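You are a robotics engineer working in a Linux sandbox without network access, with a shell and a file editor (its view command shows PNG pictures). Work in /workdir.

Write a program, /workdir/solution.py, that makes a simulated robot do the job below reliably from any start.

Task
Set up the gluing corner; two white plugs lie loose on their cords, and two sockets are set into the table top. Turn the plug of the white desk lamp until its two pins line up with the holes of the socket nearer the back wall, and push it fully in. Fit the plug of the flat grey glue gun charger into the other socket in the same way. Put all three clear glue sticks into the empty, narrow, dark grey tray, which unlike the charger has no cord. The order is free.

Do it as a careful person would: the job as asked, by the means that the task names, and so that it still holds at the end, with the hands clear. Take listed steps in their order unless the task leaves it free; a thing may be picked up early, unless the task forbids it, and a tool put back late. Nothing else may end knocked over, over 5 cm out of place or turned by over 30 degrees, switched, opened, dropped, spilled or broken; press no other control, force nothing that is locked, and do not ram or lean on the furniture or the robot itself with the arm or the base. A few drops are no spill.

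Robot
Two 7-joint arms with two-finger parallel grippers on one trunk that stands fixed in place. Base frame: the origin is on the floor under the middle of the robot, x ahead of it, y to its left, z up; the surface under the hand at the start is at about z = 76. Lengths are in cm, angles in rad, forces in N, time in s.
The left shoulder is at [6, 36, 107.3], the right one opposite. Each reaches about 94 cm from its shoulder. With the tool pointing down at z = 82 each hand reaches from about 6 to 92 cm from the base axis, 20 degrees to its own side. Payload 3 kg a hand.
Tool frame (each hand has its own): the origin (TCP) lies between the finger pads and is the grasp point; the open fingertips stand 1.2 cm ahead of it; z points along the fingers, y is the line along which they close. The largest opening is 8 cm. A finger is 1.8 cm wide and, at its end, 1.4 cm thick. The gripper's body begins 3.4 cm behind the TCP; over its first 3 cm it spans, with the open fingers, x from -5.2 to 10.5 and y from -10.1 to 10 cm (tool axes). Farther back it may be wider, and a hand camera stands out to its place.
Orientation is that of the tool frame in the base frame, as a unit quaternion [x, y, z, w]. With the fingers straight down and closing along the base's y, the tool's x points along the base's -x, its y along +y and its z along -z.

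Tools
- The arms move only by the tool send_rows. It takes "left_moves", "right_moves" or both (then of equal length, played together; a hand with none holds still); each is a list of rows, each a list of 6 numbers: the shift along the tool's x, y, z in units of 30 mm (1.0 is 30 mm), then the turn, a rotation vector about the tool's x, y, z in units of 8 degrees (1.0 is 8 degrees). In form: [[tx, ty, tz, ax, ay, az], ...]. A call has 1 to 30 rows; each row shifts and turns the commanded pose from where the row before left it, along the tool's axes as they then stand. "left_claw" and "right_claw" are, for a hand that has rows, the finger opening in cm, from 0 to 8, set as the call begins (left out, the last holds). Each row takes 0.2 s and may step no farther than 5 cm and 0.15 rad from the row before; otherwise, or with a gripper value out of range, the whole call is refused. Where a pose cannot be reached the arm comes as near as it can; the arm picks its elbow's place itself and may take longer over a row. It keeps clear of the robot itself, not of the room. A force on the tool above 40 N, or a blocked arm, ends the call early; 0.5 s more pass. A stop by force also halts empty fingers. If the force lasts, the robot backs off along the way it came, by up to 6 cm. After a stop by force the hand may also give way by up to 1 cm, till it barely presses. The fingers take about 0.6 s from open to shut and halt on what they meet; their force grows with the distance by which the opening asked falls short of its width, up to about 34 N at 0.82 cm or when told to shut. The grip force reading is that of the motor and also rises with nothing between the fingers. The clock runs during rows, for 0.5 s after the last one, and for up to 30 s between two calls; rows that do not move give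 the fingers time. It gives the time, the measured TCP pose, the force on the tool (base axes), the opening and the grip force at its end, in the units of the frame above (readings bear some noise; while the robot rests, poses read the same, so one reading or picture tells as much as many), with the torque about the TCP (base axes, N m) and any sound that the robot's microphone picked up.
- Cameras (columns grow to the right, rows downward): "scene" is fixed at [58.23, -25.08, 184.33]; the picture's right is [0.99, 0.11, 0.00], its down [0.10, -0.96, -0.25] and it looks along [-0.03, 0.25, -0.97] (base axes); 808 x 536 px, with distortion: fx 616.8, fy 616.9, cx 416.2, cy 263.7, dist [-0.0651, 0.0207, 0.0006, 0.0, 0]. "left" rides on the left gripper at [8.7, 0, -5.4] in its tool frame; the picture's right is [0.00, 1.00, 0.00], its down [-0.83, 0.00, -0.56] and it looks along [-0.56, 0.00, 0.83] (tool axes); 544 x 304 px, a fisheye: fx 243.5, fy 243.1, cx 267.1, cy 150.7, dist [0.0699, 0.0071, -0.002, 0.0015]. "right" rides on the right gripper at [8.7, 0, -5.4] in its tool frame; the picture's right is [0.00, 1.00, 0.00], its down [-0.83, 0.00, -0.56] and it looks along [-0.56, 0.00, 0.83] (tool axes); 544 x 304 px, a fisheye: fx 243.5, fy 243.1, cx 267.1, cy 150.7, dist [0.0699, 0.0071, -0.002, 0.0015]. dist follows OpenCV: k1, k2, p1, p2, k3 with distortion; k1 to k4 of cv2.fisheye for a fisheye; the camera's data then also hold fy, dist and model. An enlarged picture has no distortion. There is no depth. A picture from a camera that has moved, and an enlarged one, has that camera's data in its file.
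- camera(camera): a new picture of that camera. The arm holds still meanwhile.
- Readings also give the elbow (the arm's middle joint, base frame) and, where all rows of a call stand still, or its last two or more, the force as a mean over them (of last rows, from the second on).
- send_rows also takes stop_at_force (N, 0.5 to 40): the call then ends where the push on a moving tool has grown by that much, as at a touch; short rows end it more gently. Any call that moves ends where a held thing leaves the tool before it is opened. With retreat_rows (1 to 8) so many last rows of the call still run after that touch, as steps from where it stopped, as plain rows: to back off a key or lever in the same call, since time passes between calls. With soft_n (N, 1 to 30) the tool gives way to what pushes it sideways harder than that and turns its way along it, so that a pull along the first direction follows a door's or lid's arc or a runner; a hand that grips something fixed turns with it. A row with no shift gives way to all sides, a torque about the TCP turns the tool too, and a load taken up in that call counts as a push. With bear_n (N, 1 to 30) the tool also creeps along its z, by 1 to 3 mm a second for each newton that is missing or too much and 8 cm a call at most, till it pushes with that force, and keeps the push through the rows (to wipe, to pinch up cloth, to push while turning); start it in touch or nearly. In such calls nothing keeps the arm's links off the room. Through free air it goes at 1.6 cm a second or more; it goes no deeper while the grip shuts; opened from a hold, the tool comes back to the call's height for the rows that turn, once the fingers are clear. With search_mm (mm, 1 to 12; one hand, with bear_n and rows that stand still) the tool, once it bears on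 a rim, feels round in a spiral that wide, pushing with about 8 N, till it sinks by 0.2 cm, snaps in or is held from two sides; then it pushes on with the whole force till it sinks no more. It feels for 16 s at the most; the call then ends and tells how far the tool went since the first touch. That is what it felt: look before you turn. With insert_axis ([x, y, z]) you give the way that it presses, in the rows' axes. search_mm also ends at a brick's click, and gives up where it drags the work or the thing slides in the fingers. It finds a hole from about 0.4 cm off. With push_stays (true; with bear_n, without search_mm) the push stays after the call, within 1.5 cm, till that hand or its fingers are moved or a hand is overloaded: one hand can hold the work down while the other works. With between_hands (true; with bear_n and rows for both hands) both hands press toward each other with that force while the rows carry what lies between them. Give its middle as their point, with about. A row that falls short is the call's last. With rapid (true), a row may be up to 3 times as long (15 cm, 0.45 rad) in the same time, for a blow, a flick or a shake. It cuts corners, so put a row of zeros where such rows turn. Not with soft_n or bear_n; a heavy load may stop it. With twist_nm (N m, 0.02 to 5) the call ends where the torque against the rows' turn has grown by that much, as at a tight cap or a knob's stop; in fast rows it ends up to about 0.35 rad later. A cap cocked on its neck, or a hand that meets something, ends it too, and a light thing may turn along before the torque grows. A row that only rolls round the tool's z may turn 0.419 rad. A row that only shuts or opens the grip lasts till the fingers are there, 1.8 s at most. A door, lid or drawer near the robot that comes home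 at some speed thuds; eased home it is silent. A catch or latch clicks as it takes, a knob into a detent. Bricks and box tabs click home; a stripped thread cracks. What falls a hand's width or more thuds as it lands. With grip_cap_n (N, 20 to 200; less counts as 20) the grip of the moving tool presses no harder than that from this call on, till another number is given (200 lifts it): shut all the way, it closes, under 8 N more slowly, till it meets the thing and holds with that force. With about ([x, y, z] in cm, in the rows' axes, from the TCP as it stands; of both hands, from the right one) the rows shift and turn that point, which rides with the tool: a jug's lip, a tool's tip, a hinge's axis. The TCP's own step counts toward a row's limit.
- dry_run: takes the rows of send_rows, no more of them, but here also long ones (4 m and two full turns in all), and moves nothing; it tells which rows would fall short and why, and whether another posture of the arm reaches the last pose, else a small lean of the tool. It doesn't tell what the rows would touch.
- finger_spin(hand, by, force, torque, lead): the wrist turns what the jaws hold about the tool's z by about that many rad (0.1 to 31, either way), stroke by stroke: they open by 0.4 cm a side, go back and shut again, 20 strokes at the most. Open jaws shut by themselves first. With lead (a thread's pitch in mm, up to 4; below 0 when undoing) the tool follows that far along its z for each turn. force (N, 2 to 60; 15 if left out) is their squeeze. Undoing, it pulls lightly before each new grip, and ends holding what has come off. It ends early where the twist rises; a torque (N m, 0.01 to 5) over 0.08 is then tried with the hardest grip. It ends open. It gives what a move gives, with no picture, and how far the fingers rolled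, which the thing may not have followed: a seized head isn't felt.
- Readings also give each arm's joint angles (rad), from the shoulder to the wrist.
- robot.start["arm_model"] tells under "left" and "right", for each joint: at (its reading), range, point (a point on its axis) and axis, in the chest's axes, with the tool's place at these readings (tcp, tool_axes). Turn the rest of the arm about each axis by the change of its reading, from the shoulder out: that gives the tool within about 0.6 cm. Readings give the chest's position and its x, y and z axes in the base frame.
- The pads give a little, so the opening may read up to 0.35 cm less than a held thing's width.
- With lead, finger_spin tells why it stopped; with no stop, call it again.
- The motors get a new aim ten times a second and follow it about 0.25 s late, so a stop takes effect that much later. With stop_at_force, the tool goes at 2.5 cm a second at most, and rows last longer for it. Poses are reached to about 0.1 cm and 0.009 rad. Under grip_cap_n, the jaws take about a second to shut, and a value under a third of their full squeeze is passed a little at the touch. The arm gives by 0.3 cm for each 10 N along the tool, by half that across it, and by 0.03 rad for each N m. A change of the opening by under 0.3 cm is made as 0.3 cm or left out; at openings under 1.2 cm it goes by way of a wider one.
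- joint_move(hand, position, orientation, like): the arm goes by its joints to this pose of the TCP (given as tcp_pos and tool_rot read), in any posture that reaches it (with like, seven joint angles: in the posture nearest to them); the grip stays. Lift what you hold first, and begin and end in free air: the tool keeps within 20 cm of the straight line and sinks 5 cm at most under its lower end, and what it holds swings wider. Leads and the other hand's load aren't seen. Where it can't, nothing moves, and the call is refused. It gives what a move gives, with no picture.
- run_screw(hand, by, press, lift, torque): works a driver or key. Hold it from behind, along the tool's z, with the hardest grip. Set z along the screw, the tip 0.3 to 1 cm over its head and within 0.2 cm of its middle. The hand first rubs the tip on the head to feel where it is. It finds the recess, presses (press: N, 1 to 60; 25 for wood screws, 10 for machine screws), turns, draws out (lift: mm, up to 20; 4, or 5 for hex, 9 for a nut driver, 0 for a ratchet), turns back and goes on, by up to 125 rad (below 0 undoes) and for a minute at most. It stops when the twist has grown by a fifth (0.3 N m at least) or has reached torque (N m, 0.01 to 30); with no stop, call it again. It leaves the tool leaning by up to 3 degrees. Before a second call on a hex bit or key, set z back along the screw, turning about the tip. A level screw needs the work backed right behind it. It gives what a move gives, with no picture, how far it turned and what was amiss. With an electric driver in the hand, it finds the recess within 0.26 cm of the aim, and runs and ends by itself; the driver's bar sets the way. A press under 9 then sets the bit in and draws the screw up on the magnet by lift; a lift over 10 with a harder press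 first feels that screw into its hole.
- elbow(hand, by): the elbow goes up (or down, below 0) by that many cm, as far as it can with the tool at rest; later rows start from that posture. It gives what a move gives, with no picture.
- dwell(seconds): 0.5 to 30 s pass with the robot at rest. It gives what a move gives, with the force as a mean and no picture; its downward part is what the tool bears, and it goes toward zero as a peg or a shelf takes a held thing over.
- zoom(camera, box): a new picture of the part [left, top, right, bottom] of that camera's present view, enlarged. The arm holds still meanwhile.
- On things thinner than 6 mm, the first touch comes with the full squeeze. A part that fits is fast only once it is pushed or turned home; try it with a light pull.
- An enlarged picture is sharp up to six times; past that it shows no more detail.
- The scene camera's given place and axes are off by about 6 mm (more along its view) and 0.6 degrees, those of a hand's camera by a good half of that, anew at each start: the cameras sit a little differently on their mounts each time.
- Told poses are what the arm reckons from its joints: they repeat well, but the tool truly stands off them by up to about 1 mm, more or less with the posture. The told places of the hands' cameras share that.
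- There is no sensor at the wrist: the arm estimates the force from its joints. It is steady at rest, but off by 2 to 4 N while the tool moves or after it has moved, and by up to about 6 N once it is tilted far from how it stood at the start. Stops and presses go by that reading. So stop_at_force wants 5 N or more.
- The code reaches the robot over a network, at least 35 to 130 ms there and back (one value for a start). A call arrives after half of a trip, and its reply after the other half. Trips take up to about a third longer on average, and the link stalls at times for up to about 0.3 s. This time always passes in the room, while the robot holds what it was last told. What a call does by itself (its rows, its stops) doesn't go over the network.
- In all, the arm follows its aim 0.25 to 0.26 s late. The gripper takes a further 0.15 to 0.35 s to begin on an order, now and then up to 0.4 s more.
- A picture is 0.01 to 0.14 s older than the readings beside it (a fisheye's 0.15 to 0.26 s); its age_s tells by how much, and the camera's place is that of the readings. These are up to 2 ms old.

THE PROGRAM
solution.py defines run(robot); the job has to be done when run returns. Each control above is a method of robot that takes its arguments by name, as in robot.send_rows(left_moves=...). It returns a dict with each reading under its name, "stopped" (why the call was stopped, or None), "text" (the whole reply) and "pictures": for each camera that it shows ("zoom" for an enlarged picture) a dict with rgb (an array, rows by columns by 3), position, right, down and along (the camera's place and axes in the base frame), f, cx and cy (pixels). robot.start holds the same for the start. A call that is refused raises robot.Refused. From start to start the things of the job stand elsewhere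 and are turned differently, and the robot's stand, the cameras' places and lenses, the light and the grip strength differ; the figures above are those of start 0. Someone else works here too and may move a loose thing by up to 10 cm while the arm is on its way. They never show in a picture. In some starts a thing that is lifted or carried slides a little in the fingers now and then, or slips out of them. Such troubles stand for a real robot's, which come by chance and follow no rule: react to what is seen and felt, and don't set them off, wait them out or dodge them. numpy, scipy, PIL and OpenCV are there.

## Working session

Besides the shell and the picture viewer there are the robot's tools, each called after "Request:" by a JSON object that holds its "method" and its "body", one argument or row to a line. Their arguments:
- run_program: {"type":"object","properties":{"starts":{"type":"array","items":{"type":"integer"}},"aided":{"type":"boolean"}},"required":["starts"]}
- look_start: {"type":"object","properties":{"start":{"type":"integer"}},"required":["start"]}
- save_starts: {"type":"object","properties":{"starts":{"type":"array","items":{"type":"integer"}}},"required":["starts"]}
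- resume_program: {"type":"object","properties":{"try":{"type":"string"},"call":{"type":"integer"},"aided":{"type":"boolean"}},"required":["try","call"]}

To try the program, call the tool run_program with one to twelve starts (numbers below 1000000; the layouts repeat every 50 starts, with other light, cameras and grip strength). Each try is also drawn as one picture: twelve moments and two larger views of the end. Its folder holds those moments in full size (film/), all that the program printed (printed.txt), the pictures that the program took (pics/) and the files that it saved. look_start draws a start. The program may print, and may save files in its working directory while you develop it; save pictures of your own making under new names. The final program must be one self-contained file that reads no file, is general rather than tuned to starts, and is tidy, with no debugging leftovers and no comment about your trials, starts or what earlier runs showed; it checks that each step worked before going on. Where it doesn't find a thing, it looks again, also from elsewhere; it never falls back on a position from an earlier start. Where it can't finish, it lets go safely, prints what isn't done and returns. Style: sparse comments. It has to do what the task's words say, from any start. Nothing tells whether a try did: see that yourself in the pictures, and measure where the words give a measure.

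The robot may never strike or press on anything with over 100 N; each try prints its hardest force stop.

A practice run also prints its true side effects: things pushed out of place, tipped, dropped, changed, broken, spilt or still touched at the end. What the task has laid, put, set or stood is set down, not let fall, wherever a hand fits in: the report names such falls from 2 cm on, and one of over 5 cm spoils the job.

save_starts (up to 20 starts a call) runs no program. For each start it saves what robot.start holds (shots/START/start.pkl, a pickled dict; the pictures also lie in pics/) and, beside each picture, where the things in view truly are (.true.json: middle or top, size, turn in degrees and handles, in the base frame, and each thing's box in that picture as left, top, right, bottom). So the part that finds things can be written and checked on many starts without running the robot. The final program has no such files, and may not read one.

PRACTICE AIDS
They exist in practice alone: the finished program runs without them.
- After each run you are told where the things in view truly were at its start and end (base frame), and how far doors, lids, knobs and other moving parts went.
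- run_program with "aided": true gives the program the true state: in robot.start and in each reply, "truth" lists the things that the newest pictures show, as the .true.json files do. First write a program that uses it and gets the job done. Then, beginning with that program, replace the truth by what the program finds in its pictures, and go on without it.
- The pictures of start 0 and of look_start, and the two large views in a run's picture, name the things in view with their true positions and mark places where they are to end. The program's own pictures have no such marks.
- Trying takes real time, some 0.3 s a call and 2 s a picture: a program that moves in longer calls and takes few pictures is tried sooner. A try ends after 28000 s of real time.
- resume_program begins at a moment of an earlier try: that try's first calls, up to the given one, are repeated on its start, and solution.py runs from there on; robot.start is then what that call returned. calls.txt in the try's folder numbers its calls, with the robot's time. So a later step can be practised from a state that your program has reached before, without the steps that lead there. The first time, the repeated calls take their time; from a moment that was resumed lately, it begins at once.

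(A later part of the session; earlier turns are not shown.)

Request:
{"method": "run_program", "body": {
  "starts": [641,642,643,644,645,646,647,648,649,600,606,609],
  "aided": true
}}

```text
start 641: the program ran to its end; ended at 329 s after 165 calls; force stops 0; side effects: none; picture: runs/055_start641/film.png
truly, at the start (base frame, cm): glue gun charger plug middle [37.6, -17.0, 78.1], turned 144.0 degrees; socket middle [67.8, -34.1, 75.8], turned -129.0 degrees; craft lamp plug middle [79.6, -38.2, 78.1], turned -125.0 degrees; socket middle [83.0, -46.2, 75.8], turned -129.0 degrees; hot glue stick middle [62.2, 11.4, 76.3], turned -85.0 degrees; glue stick tray top [55.7, -1.5, 76.2], turned 100.0 degrees; hot glue stick middle [42.1, -11.5, 76.3], turned 113.0 degrees; hot glue stick middle [59.0, 23.5, 76.3], turned 54.0 degrees; polishing cloth middle [43.4, -60.8, 88.3], its own corners [[41.5, -42.6, 88.3], [25.6, -61.9, 88.3], [44.9, -78.1, 88.3], [60.8, -58.9, 88.4]], 100% lying open; spray paint button middle [67.5, -63.3, 104.4], slid to -0.0 (shut 0.0, open 0.2); silver spray paint middle [67.5, -63.3, 95.8], turned -129.0 degrees; spray bottle trigger middle [60.2, -70.7, 110.5], turned to -0.0 degrees (shut 0.0, open 20.0); spray bottle middle [57.9, -73.6, 101.5], turned -129.0 degrees; glue gun charger middle [54.5, -22.4, 77.0], turned 153.0 degrees; glue stick tray middle [55.7, -1.5, 76.9], turned 100.0 degrees; glue gun charger cord middle [42.7, -16.8, 77.1]
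truly, at the end (base frame, cm): glue gun charger plug middle [67.8, -34.1, 77.2], turned -129.0 degrees; socket middle [67.8, -34.1, 75.8], turned -129.0 degrees; craft lamp plug middle [83.0, -46.2, 77.2], turned -129.0 degrees; socket middle [83.0, -46.2, 75.8], turned -129.0 degrees; hot glue stick middle [54.6, -2.4, 76.5], turned -79.0 degrees; glue stick tray top [56.7, -1.3, 76.2], turned 101.0 degrees; hot glue stick middle [56.6, -1.2, 76.5], turned 101.0 degrees; hot glue stick middle [57.5, -1.0, 76.6], turned 99.0 degrees; polishing cloth middle [43.4, -60.8, 88.3], its own corners [[41.5, -42.6, 88.3], [25.6, -61.9, 88.3], [44.9, -78.1, 88.3], [60.8, -58.9, 88.4]], 100% lying open; spray bottle trigger middle [60.2, -70.7, 110.5], turned to -0.0 degrees (shut 0.0, open 20.0); spray paint button middle [67.5, -63.3, 104.4], slid to -0.0 (shut 0.0, open 0.2); spray bottle middle [57.9, -73.6, 101.5], turned -129.0 degrees; silver spray paint middle [67.5, -63.3, 95.8], turned -129.0 degrees; acrylic ice crystal middle [46.5, -88.2, 104.5], turned -164.0 degrees; thread spool middle [46.6, -88.1, 98.6], turned 31.0 degrees; second left findings cabinet drawer middle [48.8, -89.9, 105.5], slid to 0.0 (shut 0.0, open 12.5)
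truly, parts that move: spray paint button slides from 0 (shut) to 2 (open) mm: -0 at the start, -0 to -0 on the way, -0 at the end; spray bottle trigger turns from 0 (shut) to 20 (open) degrees: -0 at the start, -0 to -0 on the way, -0 at the end; lamp key slides from 0 (shut) to 2 (open) mm: -0 at the start, -0 to -0 on the way, -0 at the end; second left findings cabinet drawer slides from 0 (shut) to 125 (open) mm: 0 at the start, 0 to 0 on the way, 0 at the end; glue gun trigger slides from 0 (shut) to 8 (open) mm: -0 at the start, -0 to -0 on the way, -0 at the end; glue gun switch slides from 0 (shut) to 7 (open) mm: 0 at the start, 0 to 0 on the way, 0 at the end; top craft chest drawer slides from 0 (shut) to 343 (open) mm: 0 at the start, 0 to 0 on the way, 0 at the end; third left findings cabinet drawer slides from 0 (shut) to 125 (open) mm: 0 at the start, 0 to 0 on the way, 0 at the end
Setback (sticks): the fingers came down on something
Setback (lamp): the thing slipped out

start 642: the program ran to its end; ended at 261 s after 143 calls; force stops 0; side effects: none; picture: runs/055_start642/film.png
truly, at the start (base frame, cm): glue gun charger plug middle [73.6, -12.2, 78.1], turned -44.0 degrees; socket middle [74.5, -20.7, 75.8], turned -94.0 degrees; craft lamp plug middle [77.8, 0.5, 78.1], turned 76.0 degrees; socket middle [93.9, -22.0, 75.8], turned -94.0 degrees; hot glue stick middle [40.5, 24.2, 76.3], turned -83.0 degrees; glue stick tray top [39.1, 1.0, 76.2], turned -81.0 degrees; hot glue stick middle [51.2, -13.7, 76.3], turned -113.0 degrees; hot glue stick middle [30.0, 1.8, 76.3], turned -117.0 degrees; silicone glue mat middle [61.0, 22.9, 76.1], turned -91.0 degrees; glue gun charger middle [56.1, -1.0, 77.0],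 turned -62.0 degrees; glue gun charger cord middle [65.9, -11.9, 76.9]; glue stick tray middle [39.1, 1.0, 76.9], turned -81.0 degrees; lamp arm middle [88.4, 25.2, 117.2], turned to -60.0 degrees (shut -60.0, open 60.0); polishing cloth middle [69.7, -56.6, 88.3], its own corners [[57.8, -42.7, 88.3], [55.7, -67.5, 88.3], [80.9, -69.9, 88.3], [82.9, -45.1, 88.4]], 100% lying open; lamp key middle [87.8, 3.5, 78.0], slid to -0.0 (shut 0.0, open 0.2); glue gun switch middle [42.1, 49.3, 89.1], slid to 0.0 (shut 0.0, open 0.7)
truly, at the end (base frame, cm): glue gun charger plug middle [74.5, -20.7, 77.2], turned -94.0 degrees; socket middle [74.5, -20.7, 75.8], turned -94.0 degrees; craft lamp plug middle [93.9, -22.0, 77.2], turned 86.0 degrees; socket middle [93.9, -22.0, 75.8], turned -94.0 degrees; hot glue stick middle [36.9, 0.8, 76.5], turned -80.0 degrees; glue stick tray top [39.1, 1.0, 76.2], turned -81.0 degrees; hot glue stick middle [37.9, 0.4, 76.6], turned -80.0 degrees; hot glue stick middle [39.5, 0.7, 76.6], turned -80.0 degrees; glue gun switch middle [42.1, 49.3, 89.1], slid to 0.0 (shut 0.0, open 0.7); glue gun trigger middle [42.0, 47.3, 83.6], slid to -0.0 (shut 0.0, open 0.8); cordless glue gun middle [41.8, 45.5, 82.4], turned -94.0 degrees; polishing cloth middle [69.7, -56.6, 88.3], its own corners [[57.8, -42.7, 88.3], [55.7, -67.5, 88.3], [80.9, -69.9, 88.3], [82.9, -45.1, 88.4]], 100% lying open; three-stone rhinestone strip middle [57.6, 62.9, 76.1], turned -148.0 degrees; four-stone rhinestone strip middle [60.3, 65.5, 76.1], turned 102.0 degrees; four-stone rhinestone strip middle [60.9, 65.8, 76.1], turned 104.0 degrees; four-stone rhinestone strip middle [61.4, 65.9, 76.1], turned 101.0 degrees
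truly, parts that move: lamp arm turns from -60 (shut) to 60 (open) degrees: -60 at the start, -60 to -60 on the way, -60 at the end; lamp key slides from 0 (shut) to 2 (open) mm: -0 at the start, -0 to -0 on the way, -0 at the end; glue gun switch slides from 0 (shut) to 7 (open) mm: 0 at the start, 0 to 0 on the way, 0 at the end; spray paint button slides from 0 (shut) to 2 (open) mm: -0 at the start, -0 to -0 on the way, -0 at the end; glue gun trigger slides from 0 (shut) to 8 (open) mm: -0 at the start, -0 to -0 on the way, -0 at the end

start 643: the program ran to its end; ended at 397 s after 195 calls; force stops 0; side effects: none; picture: runs/055_start643/film.png
truly, at the start (base frame, cm): glue gun charger plug middle [83.9, -17.1, 78.1], turned 15.0 degrees; socket middle [76.0, -23.4, 75.8], turned -96.0 degrees; craft lamp plug middle [79.7, -10.5, 78.1], turned -1.0 degrees; socket middle [95.4, -25.6, 75.8], turned -96.0 degrees; hot glue stick middle [36.6, 29.9, 76.3], turned 62.0 degrees; glue stick tray top [45.1, -3.0, 76.2], turned 14.0 degrees; hot glue stick middle [48.6, -24.3, 76.3], turned 84.0 degrees; hot glue stick middle [33.5, 4.4, 76.3], turned -103.0 degrees; silicone glue mat middle [64.6, 20.7, 76.1], turned -94.0 degrees; lamp arm middle [92.0, 21.7, 117.2], turned to -60.0 degrees (shut -60.0, open 60.0); glue stick tray middle [45.1, -3.0, 76.9], turned 14.0 degrees; glue gun charger middle [83.2, -3.0, 77.0], turned -85.0 degrees; plain butterfly candle holder middle [94.0, 19.8, 81.4], turned -104.0 degrees; glue gun switch middle [46.9, 47.9, 89.1], slid to 0.0 (shut 0.0, open 0.7); polishing cloth middle [69.6, -59.1, 88.3], its own corners [[58.3, -44.6, 88.3], [55.1, -69.4, 88.3], [80.1, -72.9, 88.3], [83.3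, -48.2, 88.4]], 100% lying open; glue gun trigger middle [46.7, 46.0, 83.6], slid to -0.0 (shut 0.0, open 0.8)
truly, at the end (base frame, cm): glue gun charger plug middle [76.0, -23.4, 77.2], turned 83.0 degrees; socket middle [76.0, -23.4, 75.8], turned -96.0 degrees; craft lamp plug middle [95.4, -25.6, 77.3], turned 84.0 degrees; socket middle [95.4, -25.6, 75.8], turned -96.0 degrees; hot glue stick middle [45.6, -4.1, 76.6], turned 14.0 degrees; glue stick tray top [45.1, -3.1, 76.2], turned 14.0 degrees; hot glue stick middle [45.4, -2.7, 76.6], turned 15.0 degrees; hot glue stick middle [44.6, -1.5, 76.6], turned -164.0 degrees; glue gun switch middle [46.9, 47.9, 89.1], slid to 0.0 (shut 0.0, open 0.7); glue gun trigger middle [46.7, 46.0, 83.6], slid to -0.0 (shut 0.0, open 0.8); cordless glue gun middle [46.4, 44.1, 82.4], turned -96.0 degrees; polishing cloth middle [69.6, -59.1, 88.3], its own corners [[58.3, -44.6, 88.3], [55.1, -69.4, 88.3], [80.1, -72.9, 88.3], [83.3, -48.2, 88.4]], 100% lying open; three-stone rhinestone strip middle [63.0, 60.8, 76.1], turned -150.0 degrees; jewelled butterfly candle holder middle [69.7, 55.1, 77.8], turned 148.0 degrees; four-stone rhinestone strip middle [65.8, 63.3, 76.1], turned 99.0 degrees; four-stone rhinestone strip middle [66.4, 63.6, 76.1], turned 101.0 degrees
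truly, parts that move: lamp arm turns from -60 (shut) to 60 (open) degrees: -60 at the start, -60 to -60 on the way, -60 at the end; glue gun switch slides from 0 (shut) to 7 (open) mm: 0 at the start, 0 to 0 on the way, 0 at the end; glue gun trigger slides from 0 (shut) to 8 (open) mm: -0 at the start, -0 to -0 on the way, -0 at the end; spray paint button slides from 0 (shut) to 2 (open) mm: -0 at the start, -0 to -0 on the way, -0 at the end; lamp key slides from 0 (shut) to 2 (open) mm: -0 at the start, -0 to -0 on the way, -0 at the end
Setback (charger): the fingers came down on something

start 644: the program ran to its end; ended at 326 s after 193 calls; force stops 0; side effects: none; picture: runs/055_start644/film.png
truly, at the start (base frame, cm): glue gun charger plug middle [65.0, -15.7, 78.1], turned 150.0 degrees; socket middle [73.6, -34.4, 75.8], turned -132.0 degrees; craft lamp plug middle [95.0, -37.6, 78.1], turned 152.0 degrees; socket middle [88.1, -47.4, 75.8], turned -132.0 degrees; hot glue stick middle [68.5, 32.4, 76.3], turned 175.0 degrees; glue stick tray top [66.5, 1.8, 76.2], turned -18.0 degrees; hot glue stick middle [44.9, 5.6, 76.3], turned 114.0 degrees; hot glue stick middle [63.0, 17.5, 76.3], turned 135.0 degrees; glue stick tray middle [66.5, 1.8, 76.9], turned -18.0 degrees; glue gun charger middle [75.5, -0.6, 78.3], turned -152.0 degrees; glue gun charger cord middle [69.4, -9.2, 77.7]; silicone glue mat middle [89.7, 8.3, 76.1], turned -129.0 degrees; glue gun switch middle [90.9, 40.7, 89.1], slid to 0.0 (shut 0.0, open 0.7); glue gun trigger middle [89.6, 39.2, 83.6], slid to -0.0 (shut 0.0, open 0.8); polishing cloth middle [47.7, -59.8, 88.3], its own corners [[46.9, -41.5, 88.3], [30.0, -59.9, 88.3], [48.4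, -77.2, 88.3], [65.2, -58.8, 88.4]], 100% lying open; cordless glue gun middle [88.4, 37.8, 82.4], turned -132.0 degrees
truly, at the end (base frame, cm): glue gun charger plug middle [73.6, -34.4, 77.2], turned -132.0 degrees; socket middle [73.6, -34.4, 75.8], turned -132.0 degrees; craft lamp plug middle [88.1, -47.4, 77.2], turned 49.0 degrees; socket middle [88.1, -47.4, 75.8], turned -132.0 degrees; hot glue stick middle [66.1, 2.3, 76.5], turned 158.0 degrees; glue stick tray top [66.4, 2.3, 76.2], turned -21.0 degrees; hot glue stick middle [66.9, 4.4, 76.6], turned 159.0 degrees; hot glue stick middle [65.8, 1.0, 76.5], turned 166.0 degrees; polishing cloth middle [47.7, -59.8, 88.3], its own corners [[46.9, -41.5, 88.3], [30.0, -59.9, 88.3], [48.4, -77.2, 88.3], [65.2, -58.8, 88.4]], 100% lying open; spray bottle trigger middle [64.1, -70.6, 110.5], turned to -0.0 degrees (shut 0.0, open 20.0); spray bottle middle [61.6, -73.3, 101.5], turned -132.0 degrees; spray paint button middle [71.7, -63.5, 104.4], slid to -0.0 (shut 0.0, open 0.2); silver spray paint middle [71.7, -63.5, 95.8], turned -132.0 degrees; acrylic ice crystal middle [49.4, -87.3, 104.5], turned -168.0 degrees; thread spool middle [49.5, -87.3, 98.6], turned 28.0 degrees; top craft chest drawer middle [36.7, -75.2, 74.9], slid to 0.0 (shut 0.0, open 34.3)
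truly, parts that move: glue gun switch slides from 0 (shut) to 7 (open) mm: 0 at the start, 0 to 0 on the way, 0 at the end; glue gun trigger slides from 0 (shut) to 8 (open) mm: -0 at the start, -0 to -0 on the way, -0 at the end; spray paint button slides from 0 (shut) to 2 (open) mm: -0 at the start, -0 to -0 on the way, -0 at the end; spray bottle trigger turns from 0 (shut) to 20 (open) degrees: -0 at the start, -0 to -0 on the way, -0 at the end; top craft chest drawer slides from 0 (shut) to 343 (open) mm: 0 at the start, 0 to 0 on the way, 0 at the end; third left findings cabinet drawer slides from 0 (shut) to 125 (open) mm: 0 at the start, 0 to 0 on the way, 0 at the end; lamp key slides from 0 (shut) to 2 (open) mm: -0 at the start, -0 to -0 on the way, -0 at the end

start 645: the program ran to its end; ended at 492 s after 259 calls; force stops 0; side effects: none; picture: runs/055_start645/film.png
truly, at the start (base frame, cm): glue gun charger plug middle [73.8, -46.8, 78.1], turned 30.0 degrees; socket middle [67.0, -41.7, 75.8], turned -131.0 degrees; craft lamp plug middle [92.2, -46.8, 78.1], turned -62.0 degrees; socket middle [81.7, -54.4, 75.8], turned -131.0 degrees; hot glue stick middle [66.3, 18.4, 76.3], turned 131.0 degrees; glue stick tray top [56.9, -7.4, 76.2], turned 174.0 degrees; hot glue stick middle [49.9, -20.9, 76.3], turned -69.0 degrees; hot glue stick middle [47.8, -1.0, 76.3], turned 51.0 degrees; glue stick tray middle [56.9, -7.4, 76.9], turned 174.0 degrees; silicone glue mat middle [82.4, 1.2, 76.1], turned -128.0 degrees; polishing cloth middle [41.6, -67.5, 88.3], its own corners [[40.4, -49.2, 88.3], [23.8, -67.9, 88.3], [42.5, -84.9, 88.3], [59.1, -66.3, 88.4]], 100% lying open; spray paint button middle [65.6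, -70.8, 104.4], slid to -0.0 (shut 0.0, open 0.2); silver spray paint middle [65.6, -70.8, 95.8], turned -131.0 degrees; glue gun charger middle [69.6, -29.2, 77.0], turned -75.0 degrees; spray bottle trigger middle [58.1, -78.0, 110.5], turned to -0.0 degrees (shut 0.0, open 20.0); spray bottle middle [55.7, -80.8, 101.5], turned -131.0 degrees
truly, at the end (base frame, cm): glue gun charger plug middle [67.0, -41.7, 77.2], turned 49.0 degrees; socket middle [67.0, -41.7, 75.8], turned -131.0 degrees; craft lamp plug middle [81.7, -54.4, 77.2], turned -131.0 degrees; socket middle [81.7, -54.4, 75.8], turned -131.0 degrees; hot glue stick middle [56.8, -6.7, 76.6], turned 173.0 degrees; glue stick tray top [57.0, -7.1, 76.2], turned 174.0 degrees; hot glue stick middle [56.6, -8.7, 76.5], turned -6.0 degrees; hot glue stick middle [56.8, -9.4, 76.5], turned -6.0 degrees; polishing cloth middle [41.6, -67.5, 88.3], its own corners [[40.4, -49.2, 88.3], [23.8, -67.9, 88.3], [42.5, -84.9, 88.3], [59.1, -66.3, 88.4]], 100% lying open; spray paint button middle [65.6, -70.8, 104.4], slid to -0.0 (shut 0.0, open 0.2); spray bottle trigger middle [58.1, -78.0, 110.5], turned to -0.0 degrees (shut 0.0, open 20.0); silver spray paint middle [65.6, -70.8, 95.8], turned -131.0 degrees; spray bottle middle [55.7, -80.8, 101.5], turned -131.0 degrees
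truly, parts that move: spray paint button slides from 0 (shut) to 2 (open) mm: -0 at the start, -0 to -0 on the way, -0 at the end; spray bottle trigger turns from 0 (shut) to 20 (open) degrees: -0 at the start, -0 to -0 on the way, -0 at the end; glue gun trigger slides from 0 (shut) to 8 (open) mm: -0 at the start, -0 to -0 on the way, -0 at the end; glue gun switch slides from 0 (shut) to 7 (open) mm: 0 at the start, 0 to 0 on the way, 0 at the end; lamp key slides from 0 (shut) to 2 (open) mm: -0 at the start, -0 to -0 on the way, -0 at the end
Setback (charger): the thing slipped out
Setback (charger): the fingers came down on something

start 646: the program ran to its end; ended at 268 s after 156 calls; force stops 0; side effects: none; picture: runs/055_start646/film.png
truly, at the start (base frame, cm): glue gun charger plug middle [57.7, -32.0, 78.1], turned -123.0 degrees; socket middle [76.6, -27.2, 75.8], turned -91.0 degrees; craft lamp plug middle [84.1, -19.8, 78.1], turned 165.0 degrees; socket middle [96.1, -27.4, 75.8], turned -91.0 degrees; hot glue stick middle [39.3, 10.5, 76.3], turned 130.0 degrees; glue stick tray top [43.8, -6.9, 76.2], turned -91.0 degrees; hot glue stick middle [30.6, -28.6, 76.3], turned 48.0 degrees; hot glue stick middle [36.9, -1.5, 76.3], turned -68.0 degrees; glue stick tray middle [43.8, -6.9, 76.9], turned -91.0 degrees; polishing cloth middle [73.9, -63.4, 88.3], its own corners [[61.2, -50.2, 88.3], [60.6, -75.1, 88.3], [85.8, -76.0, 88.3], [86.4, -51.1, 88.4]], 100% lying open; glue gun charger cord middle [56.1, -24.2, 76.9]; silicone glue mat middle [60.6, 15.5, 76.1], turned -88.0 degrees; glue gun charger middle [63.3, -11.4, 77.0], turned -132.0 degrees; spray paint button middle [94.4, -50.4, 104.4], slid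 to -0.0 (shut 0.0, open 0.2); silver spray paint middle [94.4, -50.4, 95.8], turned -91.0 degrees; cordless glue gun middle [40.2, 36.9, 82.4], turned -91.0 degrees
truly, at the end (base frame, cm): glue gun charger plug middle [76.6, -27.2, 77.2], turned -90.0 degrees; socket middle [76.6, -27.2, 75.8], turned -91.0 degrees; craft lamp plug middle [96.1, -27.4, 77.2], turned -90.0 degrees; socket middle [96.1, -27.4, 75.8], turned -91.0 degrees; hot glue stick middle [41.6, -7.1, 76.6], turned 90.0 degrees; glue stick tray top [43.5, -6.9, 76.2], turned -91.0 degrees; hot glue stick middle [44.0, -6.8, 76.6], turned 88.0 degrees; hot glue stick middle [42.4, -6.8, 76.6], turned -90.0 degrees; cordless glue gun middle [40.2, 36.9, 82.4], turned -91.0 degrees; jewelled butterfly candle holder middle [62.2, 50.2, 77.8], turned 153.0 degrees; large rhinestone sheet middle [60.9, 59.9, 76.0], turned -73.0 degrees; tweezers middle [57.2, 67.9, 76.5], turned 6.0 degrees; tweezers leg middle [56.5, 68.3, 76.4], turned to -0.0 degrees (shut 0.0, open 4.0); polishing cloth middle [73.9, -63.4, 88.3], its own corners [[61.2, -50.2, 88.3], [60.6, -75.1, 88.3], [85.8, -76.0, 88.3], [86.4, -51.1, 88.4]], 100% lying open; wax gem picker middle [58.5, 71.4, 76.3], turned -5.0 degrees
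truly, parts that move: spray paint button slides from 0 (shut) to 2 (open) mm: -0 at the start, -0 to -0 on the way, -0 at the end; lamp key slides from 0 (shut) to 2 (open) mm: -0 at the start, -0 to -0 on the way, -0 at the end; lamp arm turns from -60 (shut) to 60 (open) degrees: -60 at the start, -60 to -60 on the way, -60 at the end; tweezers leg turns from 0 (shut) to 4 (open) degrees: -0 at the start, -0 to -0 on the way, -0 at the end

start 647: the program ran to its end; ended at 292 s after 162 calls; force stops 0; side effects: none; picture: runs/055_start647/film.png
truly, at the start (base frame, cm): glue gun charger plug middle [69.1, -19.1, 78.1], turned 30.0 degrees; socket middle [71.4, -29.8, 75.8], turned -95.0 degrees; craft lamp plug middle [85.5, -19.1, 78.1], turned -15.0 degrees; socket middle [90.8, -31.6, 75.8], turned -95.0 degrees; hot glue stick middle [32.7, 29.7, 76.3], turned -61.0 degrees; glue stick tray top [30.2, 13.0, 76.2], turned -48.0 degrees; hot glue stick middle [29.2, -17.5, 76.3], turned 167.0 degrees; hot glue stick middle [44.7, -2.7, 76.3], turned 43.0 degrees; lamp arm middle [86.6, 15.6, 117.2], turned to -60.0 degrees (shut -60.0, open 60.0); silicone glue mat middle [59.2, 14.1, 76.1], turned -93.0 degrees; plain butterfly candle holder middle [88.6, 13.8, 81.4], turned -103.0 degrees; glue gun charger cord middle [66.5, -21.6, 76.9]; glue gun charger middle [60.2, -10.6, 77.0], turned -95.0 degrees; short candle glass middle [85.5, 33.7, 79.2], turned -95.0 degrees; glue gun switch middle [41.0, 41.0, 89.1], slid to 0.0 (shut 0.0, open 0.7); cordless glue gun middle [40.6, 37.2, 82.4], turned -95.0 degrees
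truly, at the end (base frame, cm): glue gun charger plug middle [71.4, -29.8, 77.2], turned -95.0 degrees; socket middle [71.4, -29.8, 75.8], turned -95.0 degrees; craft lamp plug middle [90.8, -31.6, 77.2], turned 85.0 degrees; socket middle [90.8, -31.6, 75.8], turned -95.0 degrees; hot glue stick middle [29.6, 12.2, 76.6], turned -51.0 degrees; glue stick tray top [30.1, 12.8, 76.2], turned -51.0 degrees; hot glue stick middle [30.0, 13.1, 76.5], turned 129.0 degrees; hot glue stick middle [30.3, 12.7, 77.2], turned 128.0 degrees; glue gun switch middle [41.0, 41.0, 89.1], slid to 0.0 (shut 0.0, open 0.7); cordless glue gun middle [40.6, 37.2, 82.4], turned -95.0 degrees; three-stone rhinestone strip middle [56.9, 54.2, 76.1], turned -149.0 degrees; polishing cloth middle [65.7, -65.6, 88.3], its own corners [[54.1, -51.3, 88.3], [51.4, -76.1, 88.3], [76.4, -79.2, 88.3], [79.2, -54.4, 88.4]], 100% lying open; jewelled butterfly candle holder middle [63.7, 48.6, 77.8], turned 149.0 degrees; four-stone rhinestone strip middle [60.0, 54.7, 76.1], turned 100.0 degrees; four-stone rhinestone strip middle [59.7, 56.7, 76.1], turned 100.0 degrees; three-stone rhinestone strip middle [59.3, 58.6, 76.1], turned 107.0 degrees
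truly, parts that move: lamp arm turns from -60 (shut) to 60 (open) degrees: -60 at the start, -60 to -60 on the way, -60 at the end; glue gun switch slides from 0 (shut) to 7 (open) mm: 0 at the start, 0 to 0 on the way, 0 at the end; spray paint button slides from 0 (shut) to 2 (open) mm: -0 at the start, -0 to -0 on the way, -0 at the end; lamp key slides from 0 (shut) to 2 (open) mm: -0 at the start, -0 to -0 on the way, -0 at the end; glue gun trigger slides from 0 (shut) to 8 (open) mm: -0 at the start, -0 to -0 on the way, -0 at the end

start 648: the program ran to its end; ended at 394 s after 208 calls; force stops 0; side effects: none; picture: runs/055_start648/film.png
truly, at the start (base frame, cm): glue gun charger plug middle [79.8, -26.4, 77.9], turned 43.0 degrees; socket middle [72.1, -28.6, 75.8], turned -94.0 degrees; craft lamp plug middle [78.2, -35.7, 78.1], turned 81.0 degrees; socket middle [91.6, -30.0, 75.8], turned -94.0 degrees; hot glue stick middle [46.2, 19.8, 76.3], turned -102.0 degrees; glue stick tray top [37.8, -7.9, 76.2], turned 144.0 degrees; hot glue stick middle [51.1, -10.4, 76.3], turned -142.0 degrees; hot glue stick middle [26.0, 2.2, 76.3], turned -24.0 degrees; craft lamp middle [68.6, -51.9, 108.2], turned 53.0 degrees; silicone glue mat middle [58.7, 15.0, 76.1], turned -92.0 degrees; glue stick tray middle [37.8, -7.9, 76.9], turned 144.0 degrees; lamp key middle [72.4, -55.2, 90.4], slid to -0.0 (shut 0.0, open 0.2); craft lamp cord middle [79.7, -40.5, 83.1]; polishing cloth middle [67.3, -64.5, 88.3], its own corners [[55.5, -50.6, 88.3], [53.3, -75.5, 88.3], [78.4, -77.9, 88.3], [80.5, -53.0, 88.4]], 100% lying open; cordless glue gun middle [39.5, 37.5, 82.4], turned -94.0 degrees; spray paint button middle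 [88.5, -52.8, 104.4], slid to -0.0 (shut 0.0, open 0.2)
truly, at the end (base frame, cm): glue gun charger plug middle [72.1, -28.7, 77.2], turned 86.0 degrees; socket middle [72.1, -28.6, 75.8], turned -94.0 degrees; craft lamp plug middle [91.6, -30.0, 77.2], turned -94.0 degrees; socket middle [91.6, -30.0, 75.8], turned -94.0 degrees; hot glue stick middle [37.9, -7.7, 76.6], turned -39.0 degrees; glue stick tray top [37.7, -8.2, 76.2], turned 143.0 degrees; hot glue stick middle [37.4, -8.5, 76.5], turned 142.0 degrees; hot glue stick middle [36.6, -10.0, 76.6], turned -37.0 degrees; cordless glue gun middle [39.5, 37.5, 82.4], turned -94.0 degrees; craft lamp middle [70.5, -48.4, 108.1], turned 56.0 degrees; jewelled butterfly candle holder middle [62.3, 49.5, 77.8], turned 150.0 degrees; four-stone rhinestone strip middle [58.0, 57.6, 76.1], turned 102.0 degrees; four-stone rhinestone strip middle [58.6, 57.8, 76.1], turned 103.0 degrees; polishing cloth middle [67.3, -64.5, 88.3], its own corners [[55.5, -50.6, 88.3], [53.3, -75.5, 88.3], [78.4, -77.9, 88.3], [80.5, -53.0, 88.4]], 100% lying open; lamp key middle [74.4, -51.7, 90.3], slid to -0.0 (shut 0.0, open 0.2); large rhinestone sheet middle [61.6, 59.3, 76.0], turned -76.0 degrees
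truly, parts that move: lamp key slides from 0 (shut) to 2 (open) mm: -0 at the start, -0 to -0 on the way, -0 at the end; spray paint button slides from 0 (shut) to 2 (open) mm: -0 at the start, -0 to -0 on the way, -0 at the end; lamp arm turns from -60 (shut) to 60 (open) degrees: -58.2 at the start, -58.2 to -58.2 on the way, -58.2 at the end; glue gun switch slides from 0 (shut) to 7 (open) mm: 0 at the start, 0 to 0 on the way, 0 at the end; glue gun trigger slides from 0 (shut) to 8 (open) mm: -0 at the start, -0 to -0 on the way, -0 at the end
Setback (sticks): the glue stick is not where it was
Setback (lamp): the thing cannot be carried there in this grasp

start 649: the program ran to its end; ended at 302 s after 164 calls; force stops 0; side effects: none; picture: runs/055_start649/film.png
truly, at the start (base frame, cm): glue gun charger plug middle [71.0, -11.3, 78.1], turned 175.0 degrees; socket middle [75.9, -18.6, 75.8], turned -86.0 degrees; craft lamp plug middle [76.8, 3.4, 78.0], turned -83.0 degrees; socket middle [95.4, -17.3, 75.8], turned -86.0 degrees; hot glue stick middle [42.0, 2.8, 76.3], turned 12.0 degrees; glue stick tray top [28.6, 16.1, 76.2], turned -93.0 degrees; hot glue stick middle [52.2, -20.8, 76.3], turned 21.0 degrees; hot glue stick middle [44.7, 12.8, 76.3], turned 66.0 degrees; lamp arm middle [83.7, 28.7, 117.2], turned to -60.0 degrees (shut -60.0, open 60.0); silicone glue mat middle [56.9, 22.9, 76.1], turned -84.0 degrees; glue gun charger middle [61.8, -1.4, 77.0], turned -86.0 degrees; glue gun charger cord middle [67.0, -7.0, 79.1]; lamp key middle [86.0, 7.1, 78.0], slid to -0.0 (shut 0.0, open 0.2); craft lamp cord middle [81.0, 0.1, 76.8]; plain butterfly candle holder middle [86.0, 27.2, 81.4], turned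 -94.0 degrees; craft lamp middle [90.8, 7.5, 95.9], turned -86.0 degrees
truly, at the end (base frame, cm): glue gun charger plug middle [75.9, -18.5, 77.2], turned -86.0 degrees; socket middle [75.9, -18.6, 75.8], turned -86.0 degrees; craft lamp plug middle [95.4, -17.3, 77.2], turned 94.0 degrees; socket middle [95.4, -17.3, 75.8], turned -86.0 degrees; hot glue stick middle [29.1, 16.1, 76.6], turned 85.0 degrees; glue stick tray top [28.4, 16.1, 76.2], turned -92.0 degrees; hot glue stick middle [26.3, 16.0, 76.5], turned 85.0 degrees; hot glue stick middle [28.3, 16.2, 76.5], turned 87.0 degrees; cordless glue gun middle [34.9, 42.8, 82.4], turned -86.0 degrees; jewelled butterfly candle holder middle [55.9, 57.6, 77.8], turned 158.0 degrees; three-stone rhinestone strip middle [48.2, 62.1, 76.1], turned -140.0 degrees; four-stone rhinestone strip middle [50.6, 65.0, 76.1], turned 109.0 degrees; four-stone rhinestone strip middle [51.1, 65.4, 76.1], turned 111.0 degrees; four-stone rhinestone strip middle [51.6, 65.6, 76.1], turned 109.0 degrees; three-stone rhinestone strip middle [50.0, 66.8, 76.1], turned 116.0 degrees; three-stone rhinestone strip middle [52.2, 65.6, 76.1], turned 110.0 degrees
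truly, parts that move: lamp arm turns from -60 (shut) to 60 (open) degrees: -60 at the start, -60 to -60 on the way, -60 at the end; lamp key slides from 0 (shut) to 2 (open) mm: -0 at the start, -0 to -0 on the way, -0 at the end; spray paint button slides from 0 (shut) to 2 (open) mm: -0 at the start, -0 to -0 on the way, -0 at the end; glue gun switch slides from 0 (shut) to 7 (open) mm: 0 at the start, 0 to 0 on the way, 0 at the end

start 600: the program ran to its end; ended at 287 s after 148 calls; force stops 0; side effects: none; picture: runs/055_start600/film.png
truly, at the start (base frame, cm): glue gun charger plug middle [63.4, -22.7, 78.1], turned 162.0 degrees; socket middle [74.4, -19.5, 75.8], turned -92.0 degrees; craft lamp plug middle [73.6, 0.9, 77.8], turned -162.0 degrees; socket middle [93.9, -20.0, 75.8], turned -92.0 degrees; hot glue stick middle [43.5, 25.6, 76.3], turned -43.0 degrees; glue stick tray top [37.3, -0.1, 76.2], turned -163.0 degrees; hot glue stick middle [50.6, 6.0, 76.3], turned 138.0 degrees; hot glue stick middle [32.9, 17.2, 76.3], turned 34.0 degrees; silicone glue mat middle [59.2, 23.5, 76.1], turned -89.0 degrees; glue gun charger middle [61.9, -1.2, 77.0], turned -92.0 degrees; glue gun charger cord middle [65.2, -13.7, 77.2]; spray paint button middle [91.8, -43.0, 104.4], slid to -0.0 (shut 0.0, open 0.2); lamp arm middle [86.4, 26.9, 117.2], turned to -60.0 degrees (shut -60.0, open 60.0); glue stick tray middle [37.3, -0.1, 76.9], turned -163.0 degrees; silver spray paint middle [91.8, -43.0, 95.8], turned -92.0 degrees; polishing cloth middle [71.1, -55.6, 88.3], its own corners [[58.6, -42.2, 88.3], [57.6, -67.1, 88.3], [82.8, -68.4, 88.3], [83.8, -43.5, 88.4]], 100% lying open
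truly, at the end (base frame, cm): glue gun charger plug middle [74.4, -19.5, 77.2], turned -91.0 degrees; socket middle [74.4, -19.5, 75.8], turned -92.0 degrees; craft lamp plug middle [93.9, -20.0, 77.2], turned -91.0 degrees; socket middle [93.9, -20.0, 75.8], turned -92.0 degrees; hot glue stick middle [37.9, -2.6, 76.6], turned 17.0 degrees; glue stick tray top [37.4, -0.5, 76.2], turned -164.0 degrees; hot glue stick middle [36.9, 0.0, 76.6], turned -163.0 degrees; hot glue stick middle [36.9, 0.9, 76.6], turned 19.0 degrees; glue gun trigger middle [39.1, 47.1, 83.6], slid to -0.0 (shut 0.0, open 0.8); cordless glue gun middle [39.1, 45.2, 82.4], turned -92.0 degrees; three-stone rhinestone strip middle [54.1, 63.3, 76.1], turned -145.0 degrees; polishing cloth middle [71.1, -55.6, 88.3], its own corners [[58.6, -42.2, 88.3], [57.6, -67.1, 88.3], [82.8, -68.4, 88.3], [83.8, -43.5, 88.4]], 100% lying open; jewelled butterfly candle holder middle [61.3, 58.2, 77.8], turned 152.0 degrees; four-stone rhinestone strip middle [56.7, 66.0, 76.1], turned 104.0 degrees; four-stone rhinestone strip middle [57.2, 66.3, 76.1], turned 106.0 degrees; three-stone rhinestone strip middle [56.2, 67.8, 76.1], turned 111.0 degrees
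truly, parts that move: spray paint button slides from 0 (shut) to 2 (open) mm: -0 at the start, -0 to -0 on the way, -0 at the end; lamp arm turns from -60 (shut) to 60 (open) degrees: -60 at the start, -60 to -60 on the way, -60 at the end; lamp key slides from 0 (shut) to 2 (open) mm: -0 at the start, -0 to -0 on the way, -0 at the end; glue gun trigger slides from 0 (shut) to 8 (open) mm: -0 at the start, -0 to -0 on the way, -0 at the end; glue gun switch slides from 0 (shut) to 7 (open) mm: 0 at the start, 0 to 0 on the way, 0 at the end
Setback (sticks): the glue stick is not where it was

start 606: the program ran to its end; ended at 345 s after 191 calls; force stops 1, the hardest at 53 N; side effects: none; picture: runs/055_start606/film.png
truly, at the start (base frame, cm): glue gun charger plug middle [79.1, -17.2, 78.1], turned 24.0 degrees; socket middle [75.4, -27.4, 75.8], turned -130.0 degrees; craft lamp plug middle [86.3, -32.1, 77.8], turned 141.0 degrees; socket middle [90.3, -40.0, 75.8], turned -130.0 degrees; hot glue stick middle [65.7, 36.5, 76.3], turned -117.0 degrees; glue stick tray top [61.9, 8.5, 76.2], turned -120.0 degrees; hot glue stick middle [65.8, -3.7, 76.3], turned -127.0 degrees; hot glue stick middle [52.7, 19.0, 76.3], turned 93.0 degrees; glue stick tray middle [61.9, 8.5, 76.9], turned -120.0 degrees; polishing cloth middle [50.3, -53.6, 88.3], its own corners [[48.9, -35.4, 88.3], [32.6, -54.2, 88.3], [51.4, -70.9, 88.3], [67.8, -52.1, 88.4]], 100% lying open; spray paint button middle [74.3, -56.6, 104.4], slid to -0.0 (shut 0.0, open 0.2); silver spray paint middle [74.3, -56.6, 95.8], turned -130.0 degrees; spray bottle trigger middle [66.9, -63.9, 110.5], turned to -0.0 degrees (shut 0.0, open 20.0); spray bottle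 middle [64.6, -66.7, 101.5], turned -130.0 degrees; silicone glue mat middle [90.2, 15.7, 76.1], turned -128.0 degrees; glue gun switch middle [90.5, 48.1, 89.1], slid to 0.0 (shut 0.0, open 0.7)
truly, at the end (base frame, cm): glue gun charger plug middle [75.4, -27.4, 77.2], turned -130.0 degrees; socket middle [75.4, -27.4, 75.8], turned -130.0 degrees; craft lamp plug middle [90.3, -40.0, 77.2], turned 50.0 degrees; socket middle [90.3, -40.0, 75.8], turned -130.0 degrees; hot glue stick middle [59.8, 9.8, 76.6], turned -120.0 degrees; glue stick tray top [61.7, 8.5, 76.2], turned -120.0 degrees; hot glue stick middle [62.3, 8.1, 76.6], turned -125.0 degrees; hot glue stick middle [60.5, 9.2, 76.6], turned 60.0 degrees; polishing cloth middle [50.3, -53.6, 88.3], its own corners [[48.9, -35.4, 88.3], [32.6, -54.2, 88.3], [51.4, -70.9, 88.3], [67.8, -52.1, 88.4]], 100% lying open; spray bottle trigger middle [66.9, -63.9, 110.5], turned to -0.0 degrees (shut 0.0, open 20.0); spray paint button middle [74.3, -56.6, 104.4], slid to -0.0 (shut 0.0, open 0.2); spray bottle middle [64.6, -66.7, 101.5], turned -130.0 degrees; silver spray paint middle [74.3, -56.6, 95.8], turned -130.0 degrees
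truly, parts that move: spray paint button slides from 0 (shut) to 2 (open) mm: -0 at the start, -0 to -0 on the way, -0 at the end; spray bottle trigger turns from 0 (shut) to 20 (open) degrees: -0 at the start, -0 to -0 on the way, -0 at the end; glue gun switch slides from 0 (shut) to 7 (open) mm: 0 at the start, 0 to 0 on the way, 0 at the end; top craft chest drawer slides from 0 (shut) to 343 (open) mm: 0 at the start, 0 to 0 on the way, 0 at the end; third left findings cabinet drawer slides from 0 (shut) to 125 (open) mm: 0 at the start, 0 to 0 on the way, 0 at the end; bottom left findings cabinet drawer slides from 0 (shut) to 125 (open) mm: 0 at the start, 0 to 0 on the way, 0 at the end; lamp key slides from 0 (shut) to 2 (open) mm: -0 at the start, -0 to -0 on the way, -0 at the end; glue gun trigger slides from 0 (shut) to 8 (open) mm: -0 at the start, -0 to -0 on the way, -0 at the end

start 609: the program ran to its end; ended at 808 s after 319 calls; force stops 0; side effects: none; picture: runs/055_start609/film.png
truly, at the start (base frame, cm): glue gun charger plug middle [50.3, -7.0, 78.1], turned -146.0 degrees; socket middle [73.8, -31.9, 75.8], turned -129.0 degrees; craft lamp plug middle [96.1, -38.8, 78.1], turned 124.0 degrees; socket middle [88.9, -44.1, 75.8], turned -129.0 degrees; hot glue stick middle [69.6, 40.6, 76.3], turned -97.0 degrees; glue stick tray top [65.6, 5.7, 76.2], turned -51.0 degrees; hot glue stick middle [41.8, 6.8, 76.3], turned -132.0 degrees; hot glue stick middle [62.0, 23.3, 76.3], turned -5.0 degrees; glue stick tray middle [65.6, 5.7, 76.9], turned -51.0 degrees; glue gun charger middle [54.0, -21.0, 77.0], turned 107.0 degrees; glue gun charger cord middle [48.9, -7.4, 76.9]; polishing cloth middle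 [49.2, -58.5, 88.3], its own corners [[47.5, -40.3, 88.3], [31.5, -59.5, 88.3], [50.7, -75.9, 88.3], [66.7, -56.7, 88.4]], 100% lying open; spray paint button middle [73.3, -61.1, 104.4], slid to -0.0 (shut 0.0, open 0.2); silver spray paint middle [73.3, -61.1, 95.8], turned -129.0 degrees; silicone glue mat middle [87.8, 11.5, 76.1], turned -126.0 degrees; glue gun trigger middle [86.2, 42.5, 83.6], slid to -0.0 (shut 0.0, open 0.8)
truly, at the end (base frame, cm): glue gun charger plug middle [73.8, -31.9, 77.2], turned -129.0 degrees; socket middle [73.8, -31.9, 75.8], turned -129.0 degrees; craft lamp plug middle [93.3, -36.6, 77.8], turned 73.0 degrees; socket middle [88.9, -44.1, 75.8], turned -129.0 degrees; hot glue stick middle [64.8, 4.8, 76.6], turned -51.0 degrees; glue stick tray top [65.6, 5.6, 76.2], turned -51.0 degrees; hot glue stick middle [63.9, 4.4, 76.6], turned -51.0 degrees; hot glue stick middle [65.8, 6.1, 76.6], turned -52.0 degrees; polishing cloth middle [49.2, -58.5, 88.3], its own corners [[47.5, -40.3, 88.3], [31.5, -59.5, 88.3], [50.7, -75.9, 88.3], [66.7, -56.7, 88.4]], 100% lying open; spray bottle trigger middle [66.1, -68.5, 110.5], turned to -0.0 degrees (shut 0.0, open 20.0); spray bottle middle [63.8, -71.3, 101.5], turned -129.0 degrees; spray paint button middle [73.3, -61.1, 104.4], slid to -0.0 (shut 0.0, open 0.2); silver spray paint middle [73.3, -61.1, 95.8], turned -129.0 degrees; acrylic ice crystal middle [52.2, -85.9, 104.5], turned -165.0 degrees; glue gun charger middle [53.9, -24.4, 77.0], turned -37.0 degrees; thread spool middle [52.4, -85.9, 98.6], turned 31.0 degrees
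truly, parts that move: spray paint button slides from 0 (shut) to 2 (open) mm: -0 at the start, -0 to -0 on the way, -0 at the end; glue gun trigger slides from 0 (shut) to 8 (open) mm: -0 at the start, -0 to -0 on the way, -0 at the end; lamp key slides from 0 (shut) to 2 (open) mm: -0 at the start, -0 to -0 on the way, -0 at the end; spray bottle trigger turns from 0 (shut) to 20 (open) degrees: -0 at the start, -0 to -0 on the way, -0 at the end; top craft chest drawer slides from 0 (shut) to 343 (open) mm: 0 at the start, 0 to 0 on the way, 0 at the end; second left findings cabinet drawer slides from 0 (shut) to 125 (open) mm: 0 at the start, 0 to 0 on the way, 0 at the end; glue gun switch slides from 0 (shut) to 7 (open) mm: 0 at the start, 0 to 0 on the way, 0 at the end
Setback (lamp): something lies on the socket
Setback (lamp): the thing cannot be carried there in this grasp
Setback (lamp): the cord cannot be reached
Setback (lamp): the thing cannot be carried there in this grasp
Setback (lamp): the cord cannot be reached
Setback (lamp): the cord cannot be reached
Not done: the lamp's plug is not in its socket
```

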